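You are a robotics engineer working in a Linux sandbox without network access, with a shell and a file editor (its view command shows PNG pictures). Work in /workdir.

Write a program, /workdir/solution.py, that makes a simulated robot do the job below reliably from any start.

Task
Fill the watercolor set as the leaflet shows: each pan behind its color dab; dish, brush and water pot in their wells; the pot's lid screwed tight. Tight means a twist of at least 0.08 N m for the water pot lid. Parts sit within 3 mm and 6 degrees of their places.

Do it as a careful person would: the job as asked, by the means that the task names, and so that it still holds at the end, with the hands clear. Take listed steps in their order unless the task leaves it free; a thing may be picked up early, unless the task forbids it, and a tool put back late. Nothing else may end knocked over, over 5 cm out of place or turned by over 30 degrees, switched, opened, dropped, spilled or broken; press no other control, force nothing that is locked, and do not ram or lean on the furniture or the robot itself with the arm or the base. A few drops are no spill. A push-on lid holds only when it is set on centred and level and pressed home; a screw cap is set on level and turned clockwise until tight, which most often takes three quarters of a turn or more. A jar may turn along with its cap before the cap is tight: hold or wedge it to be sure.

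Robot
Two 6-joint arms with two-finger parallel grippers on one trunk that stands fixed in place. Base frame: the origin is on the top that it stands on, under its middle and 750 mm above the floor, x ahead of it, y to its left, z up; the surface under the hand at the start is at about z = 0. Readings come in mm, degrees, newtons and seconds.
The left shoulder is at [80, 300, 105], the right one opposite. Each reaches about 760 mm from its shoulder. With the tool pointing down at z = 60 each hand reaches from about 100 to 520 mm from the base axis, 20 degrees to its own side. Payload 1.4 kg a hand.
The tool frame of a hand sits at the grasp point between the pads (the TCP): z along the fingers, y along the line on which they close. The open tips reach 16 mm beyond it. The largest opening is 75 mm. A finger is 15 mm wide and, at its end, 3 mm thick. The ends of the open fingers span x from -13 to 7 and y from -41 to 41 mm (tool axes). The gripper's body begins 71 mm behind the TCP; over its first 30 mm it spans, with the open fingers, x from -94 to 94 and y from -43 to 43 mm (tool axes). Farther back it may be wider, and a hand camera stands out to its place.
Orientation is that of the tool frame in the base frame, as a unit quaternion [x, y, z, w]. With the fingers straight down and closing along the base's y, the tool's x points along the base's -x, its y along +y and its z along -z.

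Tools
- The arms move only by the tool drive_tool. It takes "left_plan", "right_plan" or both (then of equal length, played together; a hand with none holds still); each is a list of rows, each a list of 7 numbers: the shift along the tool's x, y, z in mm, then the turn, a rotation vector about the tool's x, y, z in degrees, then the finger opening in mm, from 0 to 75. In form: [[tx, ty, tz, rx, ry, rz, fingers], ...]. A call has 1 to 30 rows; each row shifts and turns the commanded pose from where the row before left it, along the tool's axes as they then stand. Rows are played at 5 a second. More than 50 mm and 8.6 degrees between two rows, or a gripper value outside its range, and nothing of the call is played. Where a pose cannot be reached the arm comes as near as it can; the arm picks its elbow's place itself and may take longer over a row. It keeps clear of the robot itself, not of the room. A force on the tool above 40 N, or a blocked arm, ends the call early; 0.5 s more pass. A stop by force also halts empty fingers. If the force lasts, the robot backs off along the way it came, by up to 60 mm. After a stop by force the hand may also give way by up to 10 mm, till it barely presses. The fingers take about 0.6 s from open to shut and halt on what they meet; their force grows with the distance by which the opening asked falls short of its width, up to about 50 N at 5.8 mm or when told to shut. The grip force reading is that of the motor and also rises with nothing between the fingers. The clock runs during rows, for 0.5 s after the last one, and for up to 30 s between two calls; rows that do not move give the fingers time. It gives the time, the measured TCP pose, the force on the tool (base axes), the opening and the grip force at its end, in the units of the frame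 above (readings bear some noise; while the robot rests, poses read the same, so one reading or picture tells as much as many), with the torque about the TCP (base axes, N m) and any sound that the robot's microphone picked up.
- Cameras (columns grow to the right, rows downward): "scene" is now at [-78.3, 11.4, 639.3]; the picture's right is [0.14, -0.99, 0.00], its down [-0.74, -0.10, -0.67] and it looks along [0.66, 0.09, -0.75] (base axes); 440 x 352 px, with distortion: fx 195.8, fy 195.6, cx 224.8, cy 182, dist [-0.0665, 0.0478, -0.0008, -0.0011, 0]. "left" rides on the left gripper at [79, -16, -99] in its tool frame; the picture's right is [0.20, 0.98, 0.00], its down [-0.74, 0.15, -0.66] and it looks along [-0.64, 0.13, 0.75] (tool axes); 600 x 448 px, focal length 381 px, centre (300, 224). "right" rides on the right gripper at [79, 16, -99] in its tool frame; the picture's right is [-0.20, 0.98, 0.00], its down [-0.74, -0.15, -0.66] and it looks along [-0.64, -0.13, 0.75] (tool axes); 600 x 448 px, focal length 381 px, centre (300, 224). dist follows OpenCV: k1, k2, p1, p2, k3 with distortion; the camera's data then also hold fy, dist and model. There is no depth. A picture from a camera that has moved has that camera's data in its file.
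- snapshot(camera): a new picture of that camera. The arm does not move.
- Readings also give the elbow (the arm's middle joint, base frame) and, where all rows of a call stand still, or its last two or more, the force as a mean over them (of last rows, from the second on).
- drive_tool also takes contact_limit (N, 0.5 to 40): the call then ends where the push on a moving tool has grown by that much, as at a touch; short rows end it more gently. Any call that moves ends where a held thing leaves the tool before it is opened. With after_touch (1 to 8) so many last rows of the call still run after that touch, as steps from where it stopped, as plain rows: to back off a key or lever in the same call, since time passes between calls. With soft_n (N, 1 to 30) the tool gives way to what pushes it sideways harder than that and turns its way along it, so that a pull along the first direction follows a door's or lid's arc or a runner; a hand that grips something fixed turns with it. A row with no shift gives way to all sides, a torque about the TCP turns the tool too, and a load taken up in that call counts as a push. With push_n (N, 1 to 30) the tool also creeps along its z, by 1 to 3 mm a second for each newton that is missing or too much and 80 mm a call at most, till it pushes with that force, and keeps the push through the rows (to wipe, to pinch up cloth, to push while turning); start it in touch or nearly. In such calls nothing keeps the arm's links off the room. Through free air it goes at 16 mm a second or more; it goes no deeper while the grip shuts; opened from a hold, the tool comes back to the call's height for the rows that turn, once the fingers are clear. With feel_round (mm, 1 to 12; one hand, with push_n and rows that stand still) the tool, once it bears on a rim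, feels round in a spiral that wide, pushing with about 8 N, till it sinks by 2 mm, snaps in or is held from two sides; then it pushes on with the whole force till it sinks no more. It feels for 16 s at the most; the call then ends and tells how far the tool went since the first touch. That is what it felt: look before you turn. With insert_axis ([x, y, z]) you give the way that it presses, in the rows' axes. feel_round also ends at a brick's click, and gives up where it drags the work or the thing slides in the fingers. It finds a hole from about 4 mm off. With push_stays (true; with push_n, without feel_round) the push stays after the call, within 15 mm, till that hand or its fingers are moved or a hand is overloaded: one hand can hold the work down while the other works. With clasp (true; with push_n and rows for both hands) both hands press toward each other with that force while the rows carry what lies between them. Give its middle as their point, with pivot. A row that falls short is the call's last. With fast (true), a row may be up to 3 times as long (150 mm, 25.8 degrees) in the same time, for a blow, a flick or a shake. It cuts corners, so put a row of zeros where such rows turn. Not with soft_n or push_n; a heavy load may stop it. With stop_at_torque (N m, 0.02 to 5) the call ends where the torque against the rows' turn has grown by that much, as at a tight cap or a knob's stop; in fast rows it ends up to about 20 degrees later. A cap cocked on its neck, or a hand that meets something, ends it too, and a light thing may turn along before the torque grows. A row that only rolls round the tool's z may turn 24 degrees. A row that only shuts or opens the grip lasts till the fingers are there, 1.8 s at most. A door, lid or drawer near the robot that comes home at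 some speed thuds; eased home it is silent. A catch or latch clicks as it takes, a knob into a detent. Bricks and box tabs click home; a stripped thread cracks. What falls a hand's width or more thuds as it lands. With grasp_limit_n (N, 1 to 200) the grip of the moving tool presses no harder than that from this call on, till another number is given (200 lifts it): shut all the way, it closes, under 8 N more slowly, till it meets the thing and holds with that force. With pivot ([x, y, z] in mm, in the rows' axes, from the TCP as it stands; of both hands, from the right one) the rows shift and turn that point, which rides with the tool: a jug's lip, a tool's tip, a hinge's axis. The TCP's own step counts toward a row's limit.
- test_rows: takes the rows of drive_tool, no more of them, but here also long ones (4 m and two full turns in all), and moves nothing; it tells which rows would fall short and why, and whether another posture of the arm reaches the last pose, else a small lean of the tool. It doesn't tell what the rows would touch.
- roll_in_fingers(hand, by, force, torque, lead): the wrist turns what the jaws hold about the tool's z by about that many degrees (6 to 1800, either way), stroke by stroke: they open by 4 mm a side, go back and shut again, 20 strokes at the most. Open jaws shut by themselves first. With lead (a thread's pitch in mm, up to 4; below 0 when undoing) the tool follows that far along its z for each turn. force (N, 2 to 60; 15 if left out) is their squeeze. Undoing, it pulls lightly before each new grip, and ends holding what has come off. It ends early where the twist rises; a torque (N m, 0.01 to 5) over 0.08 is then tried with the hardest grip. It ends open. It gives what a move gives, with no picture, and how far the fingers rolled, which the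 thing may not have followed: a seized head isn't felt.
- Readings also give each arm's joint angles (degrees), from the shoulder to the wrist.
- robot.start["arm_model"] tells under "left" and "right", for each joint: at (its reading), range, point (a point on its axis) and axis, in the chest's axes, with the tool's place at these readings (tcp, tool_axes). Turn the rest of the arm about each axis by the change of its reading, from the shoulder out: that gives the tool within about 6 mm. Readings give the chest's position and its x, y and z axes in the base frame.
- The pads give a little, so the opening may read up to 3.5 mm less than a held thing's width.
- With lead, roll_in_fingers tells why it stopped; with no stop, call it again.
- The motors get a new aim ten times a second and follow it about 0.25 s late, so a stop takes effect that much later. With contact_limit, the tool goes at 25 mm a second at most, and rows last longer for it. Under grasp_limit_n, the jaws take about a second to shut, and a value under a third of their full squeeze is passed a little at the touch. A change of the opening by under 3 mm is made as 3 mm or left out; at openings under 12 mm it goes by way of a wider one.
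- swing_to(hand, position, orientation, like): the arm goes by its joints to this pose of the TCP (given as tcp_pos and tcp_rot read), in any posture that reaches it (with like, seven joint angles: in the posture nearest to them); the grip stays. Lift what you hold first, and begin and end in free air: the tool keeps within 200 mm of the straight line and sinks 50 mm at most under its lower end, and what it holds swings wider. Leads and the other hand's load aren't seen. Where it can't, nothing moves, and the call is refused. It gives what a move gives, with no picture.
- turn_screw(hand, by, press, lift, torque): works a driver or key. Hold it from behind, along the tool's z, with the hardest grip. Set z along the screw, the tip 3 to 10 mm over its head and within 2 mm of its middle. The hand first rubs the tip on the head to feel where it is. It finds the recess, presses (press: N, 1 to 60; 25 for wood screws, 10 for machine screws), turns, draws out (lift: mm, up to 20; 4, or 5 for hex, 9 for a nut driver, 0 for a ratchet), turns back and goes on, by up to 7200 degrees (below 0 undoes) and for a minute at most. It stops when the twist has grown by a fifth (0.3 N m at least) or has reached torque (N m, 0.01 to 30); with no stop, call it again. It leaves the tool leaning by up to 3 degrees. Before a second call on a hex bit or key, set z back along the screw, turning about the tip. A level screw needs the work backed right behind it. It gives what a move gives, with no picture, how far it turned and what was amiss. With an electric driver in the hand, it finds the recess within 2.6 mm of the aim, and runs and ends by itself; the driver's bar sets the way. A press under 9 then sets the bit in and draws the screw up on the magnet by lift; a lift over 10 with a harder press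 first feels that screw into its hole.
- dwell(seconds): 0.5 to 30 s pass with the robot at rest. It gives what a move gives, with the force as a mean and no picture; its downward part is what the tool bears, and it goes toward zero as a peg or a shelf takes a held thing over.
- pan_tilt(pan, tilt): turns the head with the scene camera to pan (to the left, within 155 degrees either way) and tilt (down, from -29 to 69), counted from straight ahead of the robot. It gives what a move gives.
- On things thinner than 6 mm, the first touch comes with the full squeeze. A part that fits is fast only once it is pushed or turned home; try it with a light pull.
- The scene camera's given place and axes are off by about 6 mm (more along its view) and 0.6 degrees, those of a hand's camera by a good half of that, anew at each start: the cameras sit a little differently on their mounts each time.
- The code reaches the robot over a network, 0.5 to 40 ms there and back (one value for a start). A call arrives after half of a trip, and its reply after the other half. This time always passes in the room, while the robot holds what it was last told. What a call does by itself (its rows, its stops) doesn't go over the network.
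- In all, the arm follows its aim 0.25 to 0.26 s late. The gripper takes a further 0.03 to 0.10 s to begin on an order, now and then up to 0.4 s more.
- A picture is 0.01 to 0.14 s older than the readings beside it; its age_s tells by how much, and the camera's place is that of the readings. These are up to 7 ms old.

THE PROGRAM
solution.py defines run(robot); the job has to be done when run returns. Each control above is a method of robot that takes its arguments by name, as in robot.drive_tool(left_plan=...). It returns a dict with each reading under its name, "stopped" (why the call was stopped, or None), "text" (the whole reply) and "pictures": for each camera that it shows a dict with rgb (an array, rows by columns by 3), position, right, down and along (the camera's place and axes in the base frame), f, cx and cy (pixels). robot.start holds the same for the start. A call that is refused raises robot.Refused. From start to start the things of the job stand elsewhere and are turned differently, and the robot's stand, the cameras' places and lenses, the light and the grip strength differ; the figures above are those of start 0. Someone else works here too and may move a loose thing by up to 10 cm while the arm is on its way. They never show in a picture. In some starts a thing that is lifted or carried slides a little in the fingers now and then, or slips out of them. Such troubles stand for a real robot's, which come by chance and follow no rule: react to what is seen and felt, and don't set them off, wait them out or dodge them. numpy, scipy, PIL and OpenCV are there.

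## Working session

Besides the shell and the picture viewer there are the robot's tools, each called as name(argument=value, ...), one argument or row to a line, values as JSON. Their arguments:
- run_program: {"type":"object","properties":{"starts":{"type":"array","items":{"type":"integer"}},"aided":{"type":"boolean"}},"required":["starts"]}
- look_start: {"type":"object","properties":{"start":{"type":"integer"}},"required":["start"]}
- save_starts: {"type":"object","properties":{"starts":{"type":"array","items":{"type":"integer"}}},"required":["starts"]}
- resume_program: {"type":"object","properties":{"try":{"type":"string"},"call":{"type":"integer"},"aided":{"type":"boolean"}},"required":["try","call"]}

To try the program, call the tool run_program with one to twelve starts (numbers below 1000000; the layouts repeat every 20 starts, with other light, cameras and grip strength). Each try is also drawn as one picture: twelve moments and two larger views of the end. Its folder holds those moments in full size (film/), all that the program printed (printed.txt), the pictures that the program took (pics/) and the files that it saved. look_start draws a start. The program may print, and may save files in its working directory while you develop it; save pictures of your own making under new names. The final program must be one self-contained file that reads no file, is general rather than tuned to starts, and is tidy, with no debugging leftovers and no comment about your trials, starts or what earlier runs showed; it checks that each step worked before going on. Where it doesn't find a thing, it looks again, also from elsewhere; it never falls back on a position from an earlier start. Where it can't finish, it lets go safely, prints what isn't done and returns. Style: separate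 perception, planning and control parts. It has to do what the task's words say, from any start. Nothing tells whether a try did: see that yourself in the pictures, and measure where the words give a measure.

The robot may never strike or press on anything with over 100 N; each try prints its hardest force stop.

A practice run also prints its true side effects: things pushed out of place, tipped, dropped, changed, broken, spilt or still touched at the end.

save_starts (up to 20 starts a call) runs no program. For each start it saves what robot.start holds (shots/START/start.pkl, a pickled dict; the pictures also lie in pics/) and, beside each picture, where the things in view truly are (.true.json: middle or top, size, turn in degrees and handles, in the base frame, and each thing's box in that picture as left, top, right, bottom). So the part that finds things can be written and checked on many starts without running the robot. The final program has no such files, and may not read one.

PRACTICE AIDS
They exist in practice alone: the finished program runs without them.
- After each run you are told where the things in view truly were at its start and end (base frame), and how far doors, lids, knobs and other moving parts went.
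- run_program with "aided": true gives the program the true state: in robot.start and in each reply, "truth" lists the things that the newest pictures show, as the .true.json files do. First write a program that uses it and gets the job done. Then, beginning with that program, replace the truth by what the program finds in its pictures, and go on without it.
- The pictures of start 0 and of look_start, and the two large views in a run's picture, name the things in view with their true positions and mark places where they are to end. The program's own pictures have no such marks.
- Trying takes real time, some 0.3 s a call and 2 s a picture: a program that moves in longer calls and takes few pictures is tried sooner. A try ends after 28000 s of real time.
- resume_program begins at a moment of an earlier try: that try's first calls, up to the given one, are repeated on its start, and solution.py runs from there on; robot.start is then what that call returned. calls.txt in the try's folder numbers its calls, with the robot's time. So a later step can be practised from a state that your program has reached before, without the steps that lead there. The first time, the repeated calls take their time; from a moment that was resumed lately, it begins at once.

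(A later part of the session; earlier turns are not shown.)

View /workdir/v/a.png

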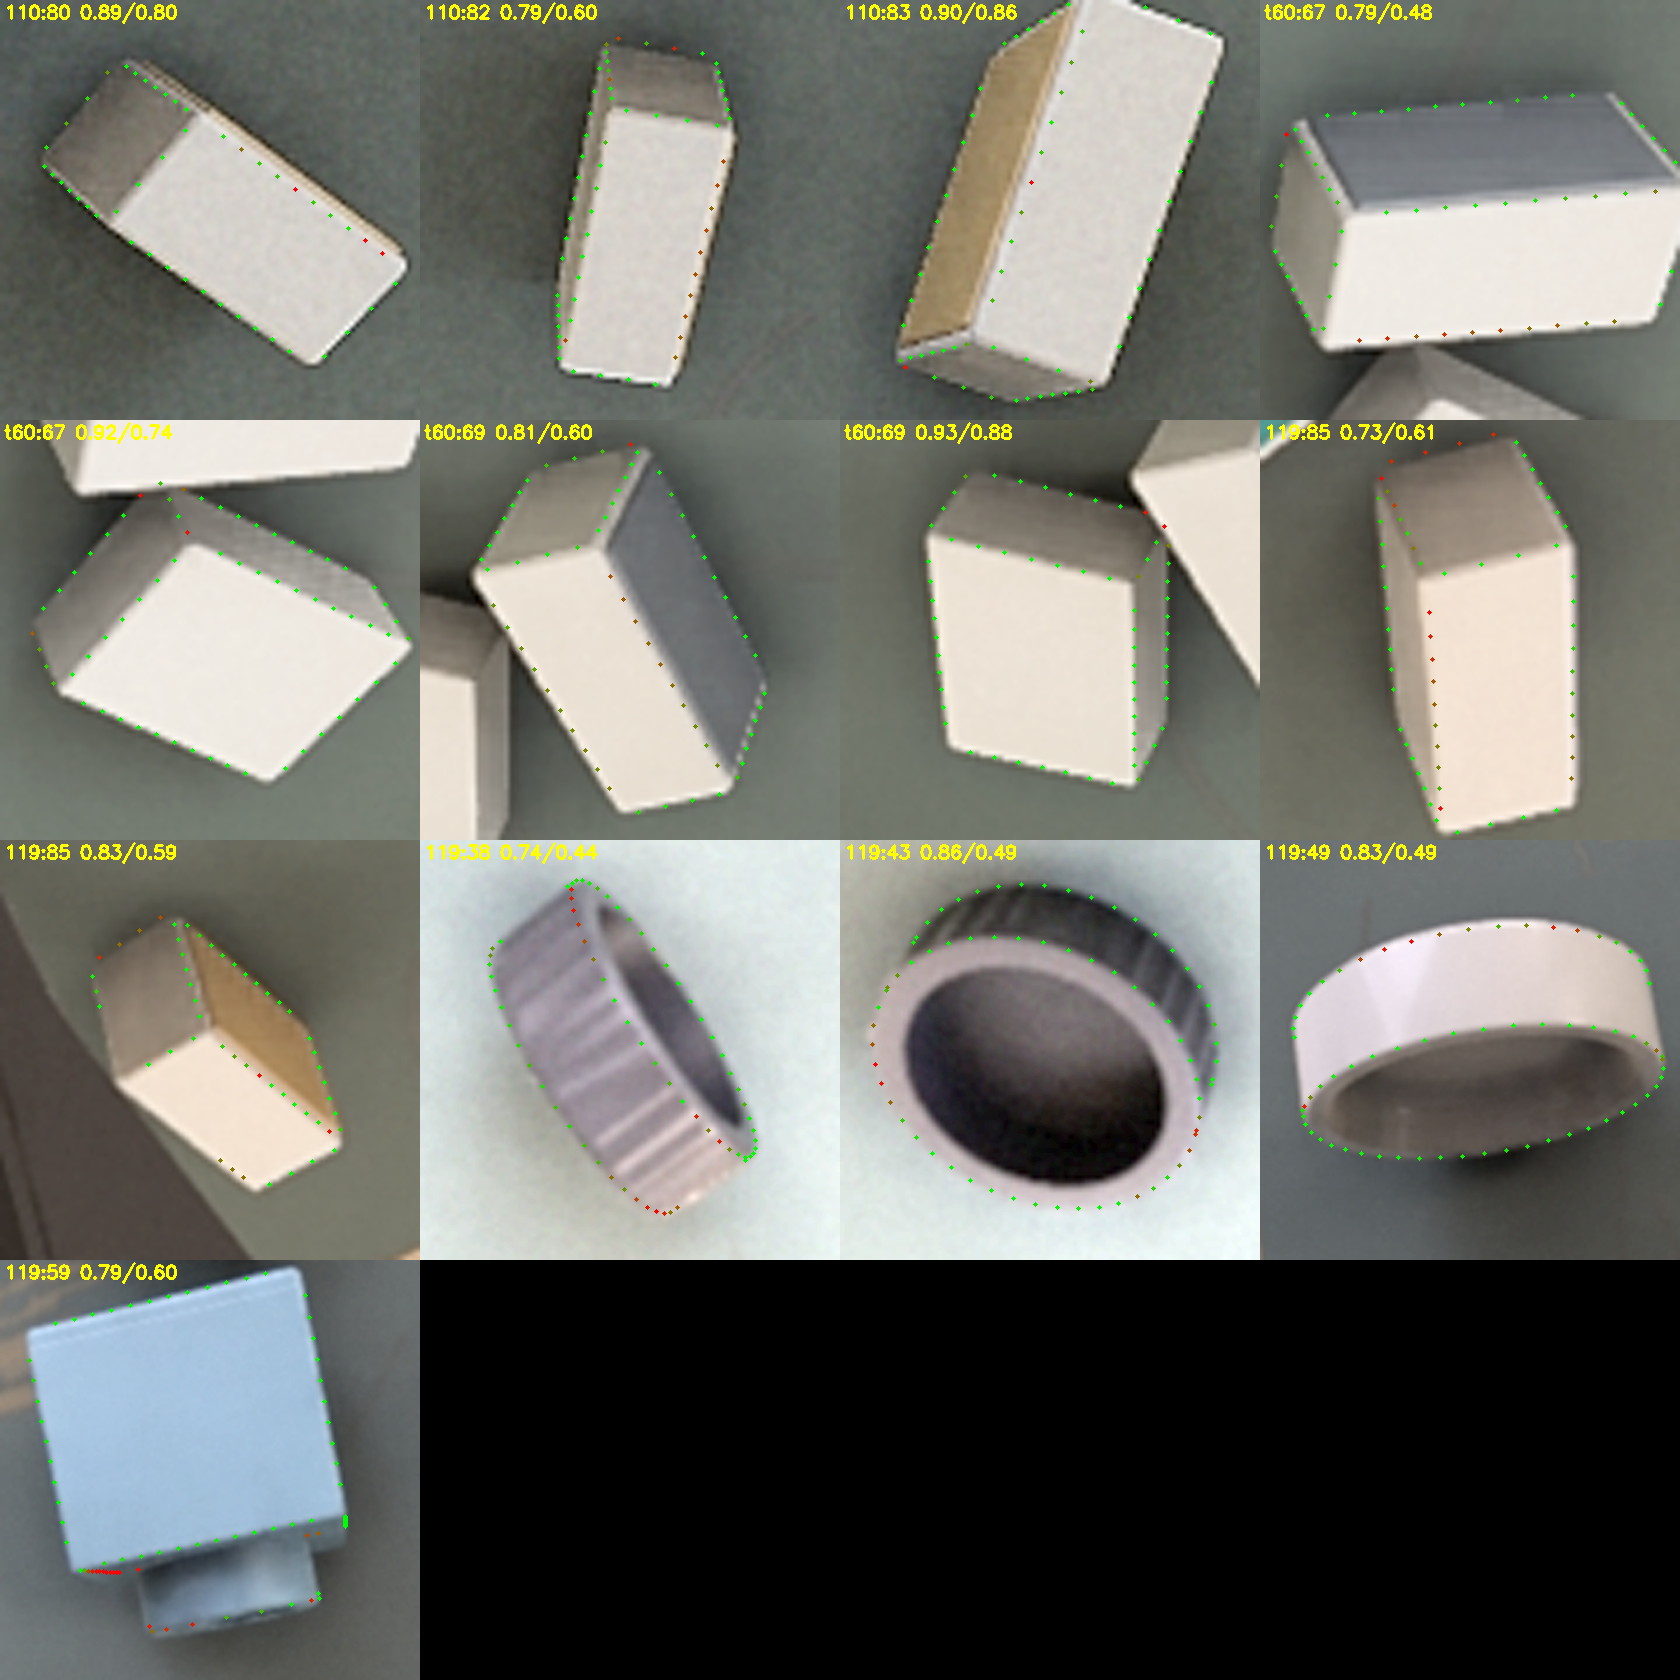

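```bash
cd /workdir; ls; wc -l src/*.py; cat dev/cfg.py; cat src/p0*.py
```

```text
dev
pics
runs
shots
solution.py
src
src_bak_023
start0
v
     4 src/build.py
   150 src/p0_head.py
   267 src/p1_edges.py
   158 src/p2_kin.py
    98 src/p3_marks.py
   370 src/p4_shapes.py
   207 src/p5_scene.py
   314 src/p6_plan.py
   183 src/p7_arm.py
   360 src/p8_job.py
  2111 total
import sol, devtrace, spoil
from sol import *
from devtrace import log,G
def main(robot):
    job=Job(robot,inverse(survey(robot))); job.prepare(); job.take_stock(40)
    sc=job.scene
    # blind picks: the look does not touch the scene
    observe=Scene.observe
    def blind(s,g):
        for p in s.parts: p.range=200
    Scene.observe=blind
    pans=[sc.part_for(sc.seats[k]) for k in (8,10)]
    for part in [sc.all_of(LID)[0],sc.all_of(DISH)[0],sc.all_of(POT)[0]]+pans:
        for rot in ((90,0,0),(180,0,0)):
            if not spoil.tip(job,part,rot): break
            log('VIEWS',part.shape.name,rot,part.middle); spoil.views(job,part.middle,5)
    job.park(); devtrace.save_state(job)
"""Fill the watercolor set: pans, brush, dish, water pot and the pot's lid.

All work is done in the *set frame*: its origin lies on the table under the middle of the wooden
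holder, x points away from the robot, y to the left and z up. Lengths are in mm, angles in degrees.
The arms' readings are several degrees off, so each hand camera picture of the holder or the board
also calibrates its arm.
"""
import itertools
from dataclasses import dataclass, field
from typing import NamedTuple

import cv2
import numpy as np
from scipy.ndimage import gaussian_filter1d
from scipy.optimize import linear_sum_assignment
from scipy.spatial import ConvexHull
from scipy.spatial.transform import Rotation

# ======================================================================================
# Dimensions of the set and of the hand
# ======================================================================================

BOARD_MIDDLE, BOARD_HALF, BOARD_TOP, BOARD_RIM = np.array([20.0, 0.0]), np.array([135.0, 440.0]), 12.0, 6.1
REST_MIDDLE, REST_HALF, REST_FLOOR, REST_TOP = (124.5, 0.0), (8.5, 39.0), 19.0, 25.0  # the brush's two rests
HOLDER_HALF, HOLDER_TOP = np.array([70.0, 135.0]), 30.0
PAN_WELLS = [(x, 112.0 - 29.0 * k) for x in (46.0, -6.0) for k in range(6)]  # in the leaflet's order
PAN_WELL_HALF = (16.33, 11.33)
DAB_OFFSET, DAB_HALF = -22.5, (4.0, 9.8)
BRUSH_WELL, BRUSH_WELL_HALF = (-51.9, 40.0), (4.35, 71.5)
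DISH_WELL, DISH_WELL_RADIUS = (-29.9, -94.1), 26.4
POT_WELL, POT_WELL_HALF = (38.1, -98.1), (18.33, 18.33)
PAN_WELL_DEPTH, BRUSH_WELL_DEPTH, DISH_WELL_DEPTH, POT_WELL_DEPTH = 6.0, 4.7, 5.0, 12.0
LID_DEPTH, LID_TRAVEL, LID_LEAD = 8.0, 4.3, 3.0  # how far the tight lid reaches down the neck, and how far it screws
LEAFLET_FOOT, LEAFLET_LEAN = 166.0, 24.0

FULL_OPENING = 75.0
# A finger's outline as its camera sees it (tool axes; y counts outward from the jaw's face).
FINGER_OUTLINE = np.array([[6.03, 22.35, -48.0], [5.74, 7.61, -12.24], [5.68, 2.69, 15.58],
                           [4.39, 0.25, 16.03], [-7.62, -0.35, 13.05], [-68.0, 3.08, -55.0]])
# A finger's cross-sections: z, far x, inner y, outer y.
FINGER_SECTIONS = [(16.0, -6.5, 0.0, 2.7), (-12.0, -30.0, 1.0, 7.6), (-50.0, -64.0, 3.0, 23.0),
                   (-66.0, -76.0, 3.5, 25.0)]
FINGER_NEAR_X = 6.0


# ======================================================================================
# Geometry
# ======================================================================================

X_AXIS, Y_AXIS, UP = np.eye(3)


def turn(vector):
    """Rotation matrix of a rotation vector in degrees."""
    return cv2.Rodrigues(np.radians(np.asarray(vector, float)))[0]


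def turn_vector(matrix):
    return np.degrees(Rotation.from_matrix(matrix).as_rotvec())


def pose(position=(0, 0, 0), rotation=None):
    result = np.eye(4)
    result[:3, 3] = position
    if rotation is not None:
        result[:3, :3] = rotation
    return result


def flat_pose(x, y, z, yaw=0.0):
    return pose((x, y, z), turn((0, 0, yaw)))


def inverse(frame):
    return np.linalg.inv(frame)


def place_points(frame, points):
    return np.asarray(points, float) @ frame[:3, :3].T + frame[:3, 3]


def shifted(frame, shift):
    """The frame (or stack of frames) moved along the outer axes."""
    result = np.array(frame)
    result[..., :3, 3] += shift
    return result


def nudged(frame, twist):
    """The frame shifted by twist[:3] and turned about its own origin by twist[3:] (outer axes)."""
    return pose(frame[:3, 3] + twist[:3], turn(twist[3:]) @ frame[:3, :3])


def twist_between(start, end):
    """The twist for which nudged(start, twist) is end."""
    return np.r_[end[:3, 3] - start[:3, 3], turn_vector(end[:3, :3] @ start[:3, :3].T)]


def apart(first, second):
    """Distance and angle between two poses."""
    twist = twist_between(first, second)
    return np.linalg.norm(twist[:3]), np.linalg.norm(twist[3:])


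def unit(vector):
    vector = np.asarray(vector, float)
    return vector / np.maximum(np.linalg.norm(vector, axis=-1, keepdims=True), 1e-9)


def angle_between(first, second):
    return np.degrees(np.arccos(np.clip(unit(first) @ unit(second), -1, 1)))


def pointing_down(yaw, pitch=0.0, roll=0.0):
    """Tool rotation with the fingers down, the camera looking toward yaw, the fingers pitched that way."""
    return turn((0, 0, yaw)) @ turn((0, -pitch, 0)) @ turn((roll, 0, 0)) @ np.diag([-1.0, 1.0, -1.0])


def spread(*deviations):
    """Covariance of independent values with these standard deviations."""
    return np.diag(np.square(np.concatenate([np.atleast_1d(d) for d in deviations]).astype(float)))


def box_corners(half, bottom, top):
    return np.array(list(itertools.product((-half[0], half[0]), (-half[1], half[1]), (bottom, top))), float)


def cylinder_corners(radius, bottom, top):
    angles = np.radians(np.arange(0, 360, 22.5))
    return np.array([(radius * np.cos(a), radius * np.sin(a), z) for a in angles for z in (bottom, top)])


def finger_pieces(gap):
    """Corners of the convex pieces of both fingers, in the tool frame."""
    pieces = []
    for side in (1, -1):
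        rings = [[(x, side * (gap / 2 + y), z) for x in (FINGER_NEAR_X, far) for y in (inner, outer)]
                 for z, far, inner, outer in FINGER_SECTIONS]
        pieces += [np.array(lower + upper) for lower, upper in zip(rings, rings[1:])]
    return pieces


def ground_height(x, y):
    """Height of what a part would rest on at these places."""
    tops = ((BOARD_MIDDLE, BOARD_HALF, BOARD_TOP), ((0, 0), HOLDER_HALF, HOLDER_TOP),
            (REST_MIDDLE, (3, REST_HALF[1]), REST_FLOOR))
    return np.max([top * ((np.abs(x - middle[0]) < half[0]) & (np.abs(y - middle[1]) < half[1]))
                   for middle, half, top in tops], axis=0)
```

```bash
cd /workdir; cat src/p1*.py src/p2*.py
```

```text
# ======================================================================================
# Perception: pictures and edge fitting
# ======================================================================================

ANY_CHANGE = np.zeros(3)
BRIGHTER = unit([0.3, 0.59, 0.11])
WOODIER = unit([0.8, 0.5, 0.15])
WHITER = unit([0.45, 0.6, 0.66])
YELLOWER = unit([0.5, 0.55, -0.65])


class Edges(NamedTuple):
    """Points on a model's edges, each with the edge's direction, a vector toward the edge's outer
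    side and the color change expected toward that side."""
    points: np.ndarray
    along: np.ndarray
    outward: np.ndarray
    change: np.ndarray

    @staticmethod
    def join(pieces):
        return Edges(*(np.concatenate(column) for column in zip(*pieces)))

    def select(self, keep):
        return Edges(*(column[keep] for column in self))

    def placed(self, frame):
        rotation = frame[:3, :3].T
        return Edges(place_points(frame, self.points), self.along @ rotation, self.outward @ rotation, self.change)


def line_edges(start, end, outward, change, count, span=(0.08, 0.92)):
    start, end = np.asarray(start, float), np.asarray(end, float)
    points = start + np.linspace(*span, count)[:, None] * (end - start)
    return Edges(points, *(np.tile(np.asarray(v, float), (count, 1)) for v in (unit(end - start), outward, change)))


def rectangle_edges(middle, half, z, change, spacing, corner=1.5):
    pieces = []
    for axis, side in itertools.product((0, 1), (1, -1)):
        outward, along = side * np.eye(3)[axis], np.eye(3)[1 - axis]
        centre, reach = np.r_[middle, z] + outward * half[axis], half[1 - axis] - corner
        count = max(2, int(2 * reach / spacing) + 1)
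        pieces.append(line_edges(centre - along * reach, centre + along * reach, outward, change, count, (0, 1)))
    return Edges.join(pieces)


def ring_edges(middle, radius, z, change, count):
    angles = np.linspace(0, 2 * np.pi, count, endpoint=False)
    outward = np.c_[np.cos(angles), np.sin(angles), np.zeros(count)]
    return Edges(np.r_[middle, z] + radius * outward, np.cross(UP, outward), outward, np.tile(change, (count, 1)))


def box_edges(half, bottom, top, eye, spacing, creases=False):
    """The edges that bound an upright box as it is seen from eye, and if asked those between the faces seen."""
    middle, half = np.array([0, 0, (bottom + top) / 2]), np.r_[half, (top - bottom) / 2]
    pieces = []
    for (i, j, k), a, b in itertools.product(((0, 1, 2), (0, 2, 1), (1, 2, 0)), (1, -1), (1, -1)):
        faces_seen = sum(side * (eye - middle)[axis] > half[axis] for side, axis in ((a, i), (b, j)))
        if 0 < faces_seen <= 1 + creases:
            outward = a * np.eye(3)[i] + b * np.eye(3)[j]
            centre, along = middle + outward * half, np.eye(3)[k] * half[k]
            count = max(2, int(2 * half[k] / spacing))
            pieces.append(line_edges(centre - along, centre + along, outward, ANY_CHANGE, count, (0.12, 0.88)))
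    return Edges.join(pieces)


def cone_sides(radii, heights, eye, change, count):
    """The two lines that bound a cylinder or a slim cone as it is seen from eye."""
    offset = np.arccos(np.clip(radii[0] / max(np.hypot(*eye[:2]), 1e-6), -1, 1))
    pieces = []
    for angle in np.arctan2(eye[1], eye[0]) + np.array([offset, -offset]):
        outward = np.array([np.cos(angle), np.sin(angle), 0])
        start, end = (outward * r + UP * z for r, z in zip(radii, heights))
        pieces.append(line_edges(start, end, outward, change, count))
    return Edges.join(pieces)


def cylinder_edges(radius, bottom, top, eye, count, creases=False):
    """As box_edges, for an upright cylinder."""
    pieces = [cone_sides((radius, radius), (bottom, top), eye, ANY_CHANGE, 2)]
    for z, side in ((top, 1), (bottom, -1)):
        ring = ring_edges((0, 0), radius, z, ANY_CHANGE, count)
        faces_seen = (ring.outward @ eye > radius) + int(side * (eye[2] - z) > 0)
        ring = ring._replace(outward=ring.outward + side * UP)
        pieces.append(ring.select((faces_seen > 0) & (faces_seen <= 1 + creases)))
    return Edges.join(pieces)


class Solid:
    """A convex body that hides what lies behind it."""

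    def __init__(self, corners, margin):
        planes = np.unique(ConvexHull(corners).equations.round(6), axis=0)
        self.normals, self.offsets = planes[:, :3], planes[:, 3] - margin

    def hides(self, points, eye):
        start, rate = self.normals @ eye + self.offsets, (points - eye) @ self.normals.T
        crossing = -start / np.where(np.abs(rate) < 1e-9, 1e-9, rate)
        enters = np.where(rate < 0, crossing, 0).max(axis=1)
        leaves = np.where(rate >= 0, crossing, 1).min(axis=1)
        return enters < leaves


def in_sight(points, eye, solids):
    seen = np.ones(len(points), bool)
    for solid in solids:
        seen &= ~solid.hides(points, eye)
    return seen


def sample(image, pixels):
    """The image's values at these pixels (an array whose last axis holds column and row)."""
    grid = pixels.reshape(len(pixels), -1, 2).astype(np.float32)
    values = [cv2.remap(image, grid[i:i + 30000], None, cv2.INTER_LINEAR, borderMode=cv2.BORDER_REPLICATE)
              for i in range(0, len(grid), 30000)]
    return np.concatenate(values).reshape(*pixels.shape[:-1], -1)


class Picture:
    """A hand camera's picture with the camera's pose and the bodies that block its view."""
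    BODY_ROW = 385  # the gripper's body fills the rows from here on

    def __init__(self, data, camera):
        self.rgb = data["rgb"].astype(np.float32)
        self.size = np.array(self.rgb.shape[1::-1])
        self.focal, self.centre = data["f"], np.array([data["cx"] - 0.5, data["cy"] - 1.0])
        self.camera = camera
        self.blockers = []
        self._slopes = None

    @property
    def eye(self):
        return self.camera[:3, 3]

    def project(self, points):
        local = (points - self.eye) @ self.camera[:3, :3]
        depth = np.maximum(local[..., 2:], 1.0)
        return local[..., :2] / depth * self.focal + self.centre

    def on_plane(self, pixels, height):
        """Where the rays through these pixels meet the level plane at this height."""
        pixels = np.asarray(pixels, float)
        rays = np.concatenate([(pixels - self.centre) / self.focal, np.ones(pixels.shape[:-1] + (1,))], axis=-1)
        rays = rays @ self.camera[:3, :3].T
        return self.eye + rays * (height - self.eye[2]) / np.minimum(rays[..., 2:], -1e-3)

    def swing(self, point, shift):
        """The turn about the eye that moves a point by this many pixels."""
        ray = self.camera[:3, :3] @ np.r_[(self.project(point) + shift - self.centre) / self.focal, 1]
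        return pose(self.eye, turn(np.degrees(np.cross(unit(point - self.eye), unit(ray))))) @ pose(-self.eye)

    def within(self, pixels, border=4):
        return ((pixels >= border) & (pixels <= (self.size[0] - 1 - border, self.BODY_ROW))).all(axis=-1)

    def shows(self, points, border=4):
        shown = self.within(self.project(points), border) & ((points - self.eye) @ self.camera[:3, 2] > 20)
        shown[shown] = in_sight(points[shown], self.eye, self.blockers)
        return shown

    def trace(self, edges):
        """Pixels of the edge points, and the edges' normals in the picture."""
        pixels = self.project(edges.points)
        normals = unit(self.project(edges.points + 0.2 * edges.along) - pixels)[:, ::-1] * (1, -1)
        outward = self.project(edges.points + 0.2 * edges.outward) - pixels
        return pixels, normals * np.where((normals * outward).sum(axis=1, keepdims=True) < 0, -1, 1)

    def crossings(self, pixels, normals, change, reach):
        """Offsets and strengths of the three best edges that cross each normal within reach."""
        steps = np.arange(-reach - 2, reach + 2.01, 0.5)
        sideways = (normals[:, ::-1] * (1, -1))[:, None, None] * np.arange(-1.5, 2)[:, None]
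        profile = sample(self.rgb, (pixels[:, None] + normals[:, None] * steps[:, None])[:, :, None] + sideways)
        strength = edge_strength(2 * gaussian_filter1d(profile.mean(axis=2), 1.3, axis=1, order=1), change)
        before, here, after = strength[:, :-2], strength[:, 1:-1], strength[:, 2:]
        peaks = np.where((here > before) & (here >= after) & (np.abs(steps[1:-1]) <= reach), here, 0)
        offsets = steps[1:-1] + 0.25 * (before - after) / np.minimum(before - 2 * here + after, -1e-6)
        best = np.argsort(-peaks, axis=1)[:, :3]
        return np.take_along_axis(offsets, best, 1), np.take_along_axis(peaks, best, 1)

    def match(self, pixels, normals, change):
        """How well blurred edges bear out each of many placements; pixels is points x placements x 2."""
        if self._slopes is None:
            smooth = cv2.GaussianBlur(self.rgb, (0, 0), 2.0)
            self._slopes = [cv2.Sobel(smooth, -1, *order, scale=0.125) for order in ((1, 0), (0, 1))]
        slope = sum(sample(self._slopes[k], pixels) * normals[:, None, k:k + 1] for k in (0, 1))
        strength = edge_strength(slope, change)
        return (strength / (np.abs(strength) + 5) * self.within(pixels)).sum(axis=0)

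    def best_shift(self, edges, radius, step):
        """The shift in the picture that lays these edges best on those seen, and its score."""
        pixels, normals = self.trace(edges)
        offsets = np.arange(-(radius // step), radius // step + 1) * float(step)
        shifts = np.array(list(itertools.product(offsets, offsets)))
        scores = self.match(pixels[:, None] + shifts, normals, edges.change)
        return shifts[scores.argmax()], scores.max()

    def color_at(self, points):
        """Median color over those of the points that the picture shows, or None if they are too few."""
        shown = self.shows(points)
        if shown.sum() < min(12, 0.5 * len(points)):
            return None
        return np.median(sample(self.rgb, self.project(points[shown])), axis=0)


def edge_strength(slope, change):
    """Color slopes (points x places x 3) measured along the expected change, or by size if none is."""
    directed = np.einsum("npc,nc->np", slope, change.astype(slope.dtype))
    return np.where(change.any(axis=1)[:, None], directed, np.linalg.norm(slope, axis=2))


class Fit(NamedTuple):
    pose: np.ndarray
    information: np.ndarray  # what the pictures alone tell about a twist of the pose
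    support: float           # share of the visible edge points that lie on an edge
    weakest: float           # the same share among the edges that face the least supported way
    count: int               # how many edge points were visible

    @property
    def merit(self):
        return (self.support - 0.5) * self.count


def fit_edges(views, start, covariance, reaches=(8, 4, 2), expected=None):
    """Moves a model from start until its edges lie on those in the pictures.

    views holds pairs of a picture and a function that gives the model's edges as seen from a point
    of the model's frame. covariance tells how far the pose may lie from expected (or start).
    """
    current, expected = start, start if expected is None else expected
    prior = np.linalg.inv(covariance)
    for reach in reaches:
        found = []
        for picture, model in views:
            edges = model(place_points(inverse(current), picture.eye))
            edges = edges.select(picture.shows(place_points(current, edges.points)))
            if len(edges.points):
                pixels, normals = picture.trace(edges.placed(current))
                offsets, strengths = picture.crossings(pixels, normals, edges.change, reach)
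                places = (pixels * normals).sum(axis=1, keepdims=True) + offsets
                found.append((picture, edges.points, normals, places, np.clip((strengths - 2) / 10, 0, 1)))
        if not found:
            return Fit(start, np.zeros((6, 6)), 0.0, 0.0, 0)
        for scale in np.maximum(reach / np.linspace(2, 4, 4), 0.6):
            rates, misses, trust = map(np.concatenate, zip(*(edge_misses(current, scale, *f) for f in found)))
            weighted = rates.T * trust / (1 + (misses / scale) ** 2) ** 2 / (0.7 * scale) ** 2
            information = weighted @ rates
            pull = weighted @ misses + prior @ twist_between(current, expected)
            current = nudged(current, np.linalg.solve(information + prior, pull))
    support = np.minimum(4 * trust, 1) * np.exp(-(misses / 1.1) ** 2)
    normals = np.concatenate([f[2] for f in found])
    alike = normals @ normals.T > 0.85
    weakest = np.min((alike @ support + 2 * support.mean()) / (alike.sum(axis=1) + 2))
    return Fit(current, information, float(support.mean()), float(weakest), len(misses))


def edge_misses(frame, scale, picture, points, normals, places, trust):
    """For each edge point: how its pixel follows a twist, and miss and trust of its likeliest crossing."""
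    points = place_points(frame, points)
    misses = places - (picture.project(points) * normals).sum(axis=1, keepdims=True)
    choice = np.arange(len(points)), (trust / (1 + (misses / scale) ** 2) ** 2).argmax(axis=1)
    local = (points - picture.eye) @ picture.camera[:3, :3]
    depth = np.maximum(local[:, 2:], 1.0)
    slope = np.c_[normals, -(normals * local[:, :2]).sum(axis=1, keepdims=True) / depth] * picture.focal / depth
    slope = slope @ picture.camera[:3, :3].T
    return np.c_[slope, np.radians(np.cross(points - frame[:3, 3], slope))], misses[choice], trust[choice]


# ======================================================================================
# Perception: where the hands truly are
# ======================================================================================

class Chain:
    """The nominal kinematics of one arm in the base frame: a yaw joint, three pitch joints, a
    sideways wrist joint and a roll joint."""

    def __init__(self, model, chest):
        used = [i for i, (low, high) in enumerate(model["range"]) if high > low]
        self.used = used
        self.home, self.limits = np.array(model["at"])[used], np.array(model["range"])[used]
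        self.points, self.axes = np.array(model["point"])[used] + chest, unit(np.array(model["axis"])[used])
        tool_axes = Rotation.from_matrix(np.array(model["tool_axes"]).T).as_matrix()
        self.tool = pose(np.array(model["tcp"]) + chest, tool_axes)
        self.foot = self.points[0]

        self.straight = np.r_[0, self.home[1:4], 90, 0]
        tool, points, axes = self.forward(self.straight)
        wrist = points[5] + axes[5] * ((points[4] - points[5]) @ axes[5])
        self.wrist_in_tool = place_points(inverse(tool), wrist)
        planar = [complex(p[0] - self.foot[0], p[2]) for p in (*points[1:4], wrist)]
        self.shoulder, self.links = planar[0], np.diff(planar)
        self.signs = np.sign([axes[0][2], axes[4] @ np.cross(tool[:3, 2], Y_AXIS), axes[5] @ tool[:3, 2]])

    def forward(self, joints):
        """The tool's pose, and a point on and the direction of each joint's axis."""
        moved, points, axes = np.eye(4), [], []
        for point, axis, angle in zip(self.points, self.axes, joints - self.home):
            points.append(place_points(moved, point))
            axes.append(moved[:3, :3] @ axis)
            rotation = turn(axis * angle)
            moved = moved @ pose(point - rotation @ point, rotation)
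        return moved @ self.tool, np.array(points), np.array(axes)

    def solve(self, tools):
        """Joint angles for a stack of tool poses, and by how many degrees each keeps within reach."""
        wrist = tools[..., :3, :3] @ self.wrist_in_tool + tools[..., :3, 3]
        heading = np.arctan2(wrist[..., 1] - self.foot[1], wrist[..., 0] - self.foot[0])
        ahead = np.stack([np.cos(heading), np.sin(heading), 0 * heading], axis=-1)
        aside = np.cross(UP, ahead)
        fingers = tools[..., :3, 2]
        last = np.angle((fingers * ahead).sum(-1) + 1j * fingers[..., 2])
        sideways = np.arcsin(np.clip((fingers * aside).sum(-1), -1, 1))
        level = unit(np.cross(aside, fingers))
        roll = np.arctan2(-(level * tools[..., :3, 1]).sum(-1), (level * tools[..., :3, 0]).sum(-1))

        radius = ((wrist - self.foot) * ahead).sum(-1)
        upper, fore, short = np.abs(self.links)
        span = radius + 1j * wrist[..., 2] - short * np.exp(1j * last) - self.shoulder
        length = np.clip(np.abs(span), 1.0, upper + fore - 0.01)
        first = np.angle(span) + np.arccos(np.clip((upper**2 + length**2 - fore**2) / (2 * upper * length), -1, 1))
        second = np.angle(span - upper * np.exp(1j * first))
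        pitches = np.angle(self.links * np.exp(-1j * np.stack([first, second, last], axis=-1)))
        turns = np.stack([heading, sideways, roll], axis=-1) * self.signs
        joints = self.straight + np.degrees(np.concatenate(
            [turns[..., :1], np.diff(pitches, axis=-1, prepend=0), turns[..., 1:]], axis=-1))
        room = np.minimum(joints - self.limits[:, 0], self.limits[:, 1] - joints).min(axis=-1)
        return joints, np.minimum.reduce([room, (upper + fore - np.abs(span) - 4) / 2, (radius - 110) / 4,
                                          self._keeps_off(tools) / 3])

    def _keeps_off(self, tools):
        """How far the hand keeps off the arm's own foot, the trunk and the other arm's foot."""
        checks = (((79, 0, -99), self.foot[:2], 86), ((0, 0, -110), (0, 0), 130),
                  (self.wrist_in_tool, self.foot[:2] * (1, -1), 150))
        return np.min([np.linalg.norm((tools @ np.r_[point, 1])[..., :2] - column, axis=-1) - least
                       for point, column, least in checks], axis=0)


class Calibration:
    """A Kalman filter for the errors between an arm's readings and its hand's true pose."""
    BASE, OFFSET, SAG, TOOL, WANDER = slice(0, 6), slice(6, 12), slice(12, 18), slice(18, 24), slice(24, 30)
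    WANDER_SPREAD = spread([0.5] * 3, [0.1] * 3)
    JITTER = spread([0] * 24, [0.15] * 3, [0.05] * 3)
    LINK_MASSES = (1.5, 1.0, 0.5, 0.4, 0.7)

    def __init__(self, chain, base):
        self.chain, self.base = chain, base
        self.state = np.zeros(30)
        self.state[self.SAG] = (0, 0.06, 0.22, 0.3, 0.6, 0)
        self.covariance = spread([14, 14, 4, 1, 1, 1.5], [0.5, 0.7, 1.2, 2.5, 1.5, 2.5],
                                 [0.01, 0.04, 0.2, 0.3, 0.5, 0.01], [0.7] * 3, [0.15] * 3, [0.5] * 3, [0.1] * 3)

    def _loads(self, tool, points, axes):
        """The torque of gravity about each joint, in N m."""
        middles = [(points[1] + points[2]) / 2, (points[2] + points[3]) / 2, points[4], points[5],
                   place_points(tool, (-30, 0, -110))]
        loads = np.zeros(6)
        for link, (middle, mass) in enumerate(zip(middles, self.LINK_MASSES), start=2):
            loads[:link] += (axes[:link] * np.cross(middle - points[:link], (0, 0, -0.00981 * mass))).sum(axis=1)
        return loads

    def _foot_frame(self):
        foot = pose(self.chain.foot)
        return nudged(self.base @ foot, self.state[self.BASE]) @ inverse(foot)

    def _model(self, reading):
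        joints = self.chain.solve(reading)[0]
        nominal, points, axes = self.chain.forward(joints)
        loads = self._loads(nominal, points, axes)
        bent, points, axes = self.chain.forward(joints + self.state[self.OFFSET] + self.state[self.SAG] * loads)
        base = self._foot_frame()
        tool = base @ bent @ inverse(nominal) @ reading @ nudged(np.eye(4), self.state[self.TOOL])
        return nudged(tool, self.state[self.WANDER]), place_points(base, points), axes @ base[:3, :3].T, loads

    def true_pose(self, reading):
        return self._model(reading)[0]

    def reading_for(self, tool):
        """What the arm reads when its tool truly has this pose."""
        reading = inverse(self._foot_frame()) @ tool
        for _ in range(4):
            reading = reading @ inverse(self.true_pose(reading)) @ tool
        return reading

    def rough_reading(self, near):
        """Frames (left, right) for which left @ tool @ right is about the reading for poses like near."""
        twist = twist_between(inverse(self.base) @ near, self.reading_for(near))
        return shifted(inverse(self.base), twist[:3]), pose(rotation=turn(twist[3:] @ near[:3, :3]))

    def _rates(self, reading):
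        """How a twist of the hand about the set frame's origin follows from a change of the state."""
        tool, points, axes, loads = self._model(reading)

        def rigid(origin, directions):
            return np.block([[directions, np.radians(np.cross(origin, directions.T)).T],
                             [np.zeros((3, 3)), directions]])

        joints = np.vstack([np.radians(np.cross(points, axes)).T, axes.T])
        return np.hstack([rigid(points[0], np.eye(3)), joints, joints * loads,
                          rigid(tool[:3, 3], tool[:3, :3]), rigid(tool[:3, 3], np.eye(3))])

    def doubt(self, reading):
        """Covariance of the hand's pose, as a twist about the set frame's origin."""
        rates = self._rates(reading)
        return rates @ (self.covariance + self.JITTER) @ rates.T

    def moved(self, distance):
        """Lets the small errors that the model does not explain drift with the way travelled."""
        keep = np.ones(30)
        keep[self.WANDER] = np.exp(-distance / 80)
        self.state *= keep
        self.covariance *= np.outer(keep, keep)
        self.covariance[self.WANDER, self.WANDER] += (1 - keep[-1] ** 2) * self.WANDER_SPREAD

    def learn(self, reading, found, information):
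        """Takes in the tool pose that an edge fit found, beginning at the predicted pose and its doubt."""
        def miss():
            return twist_between(np.eye(4), found @ inverse(self.true_pose(reading)))

        before, pull = self.state, np.linalg.solve(self.doubt(reading), miss())
        for _ in range(3):
            rates = self._rates(reading)
            gain = self.covariance @ rates.T @ np.linalg.inv(np.eye(6) + information @ self.doubt(reading))
            self.state = before + gain @ (information @ (miss() + rates @ (self.state - before)) + pull)
        self.covariance -= gain @ information @ rates @ self.covariance
        self.covariance = (self.covariance + self.covariance.T) / 2
```

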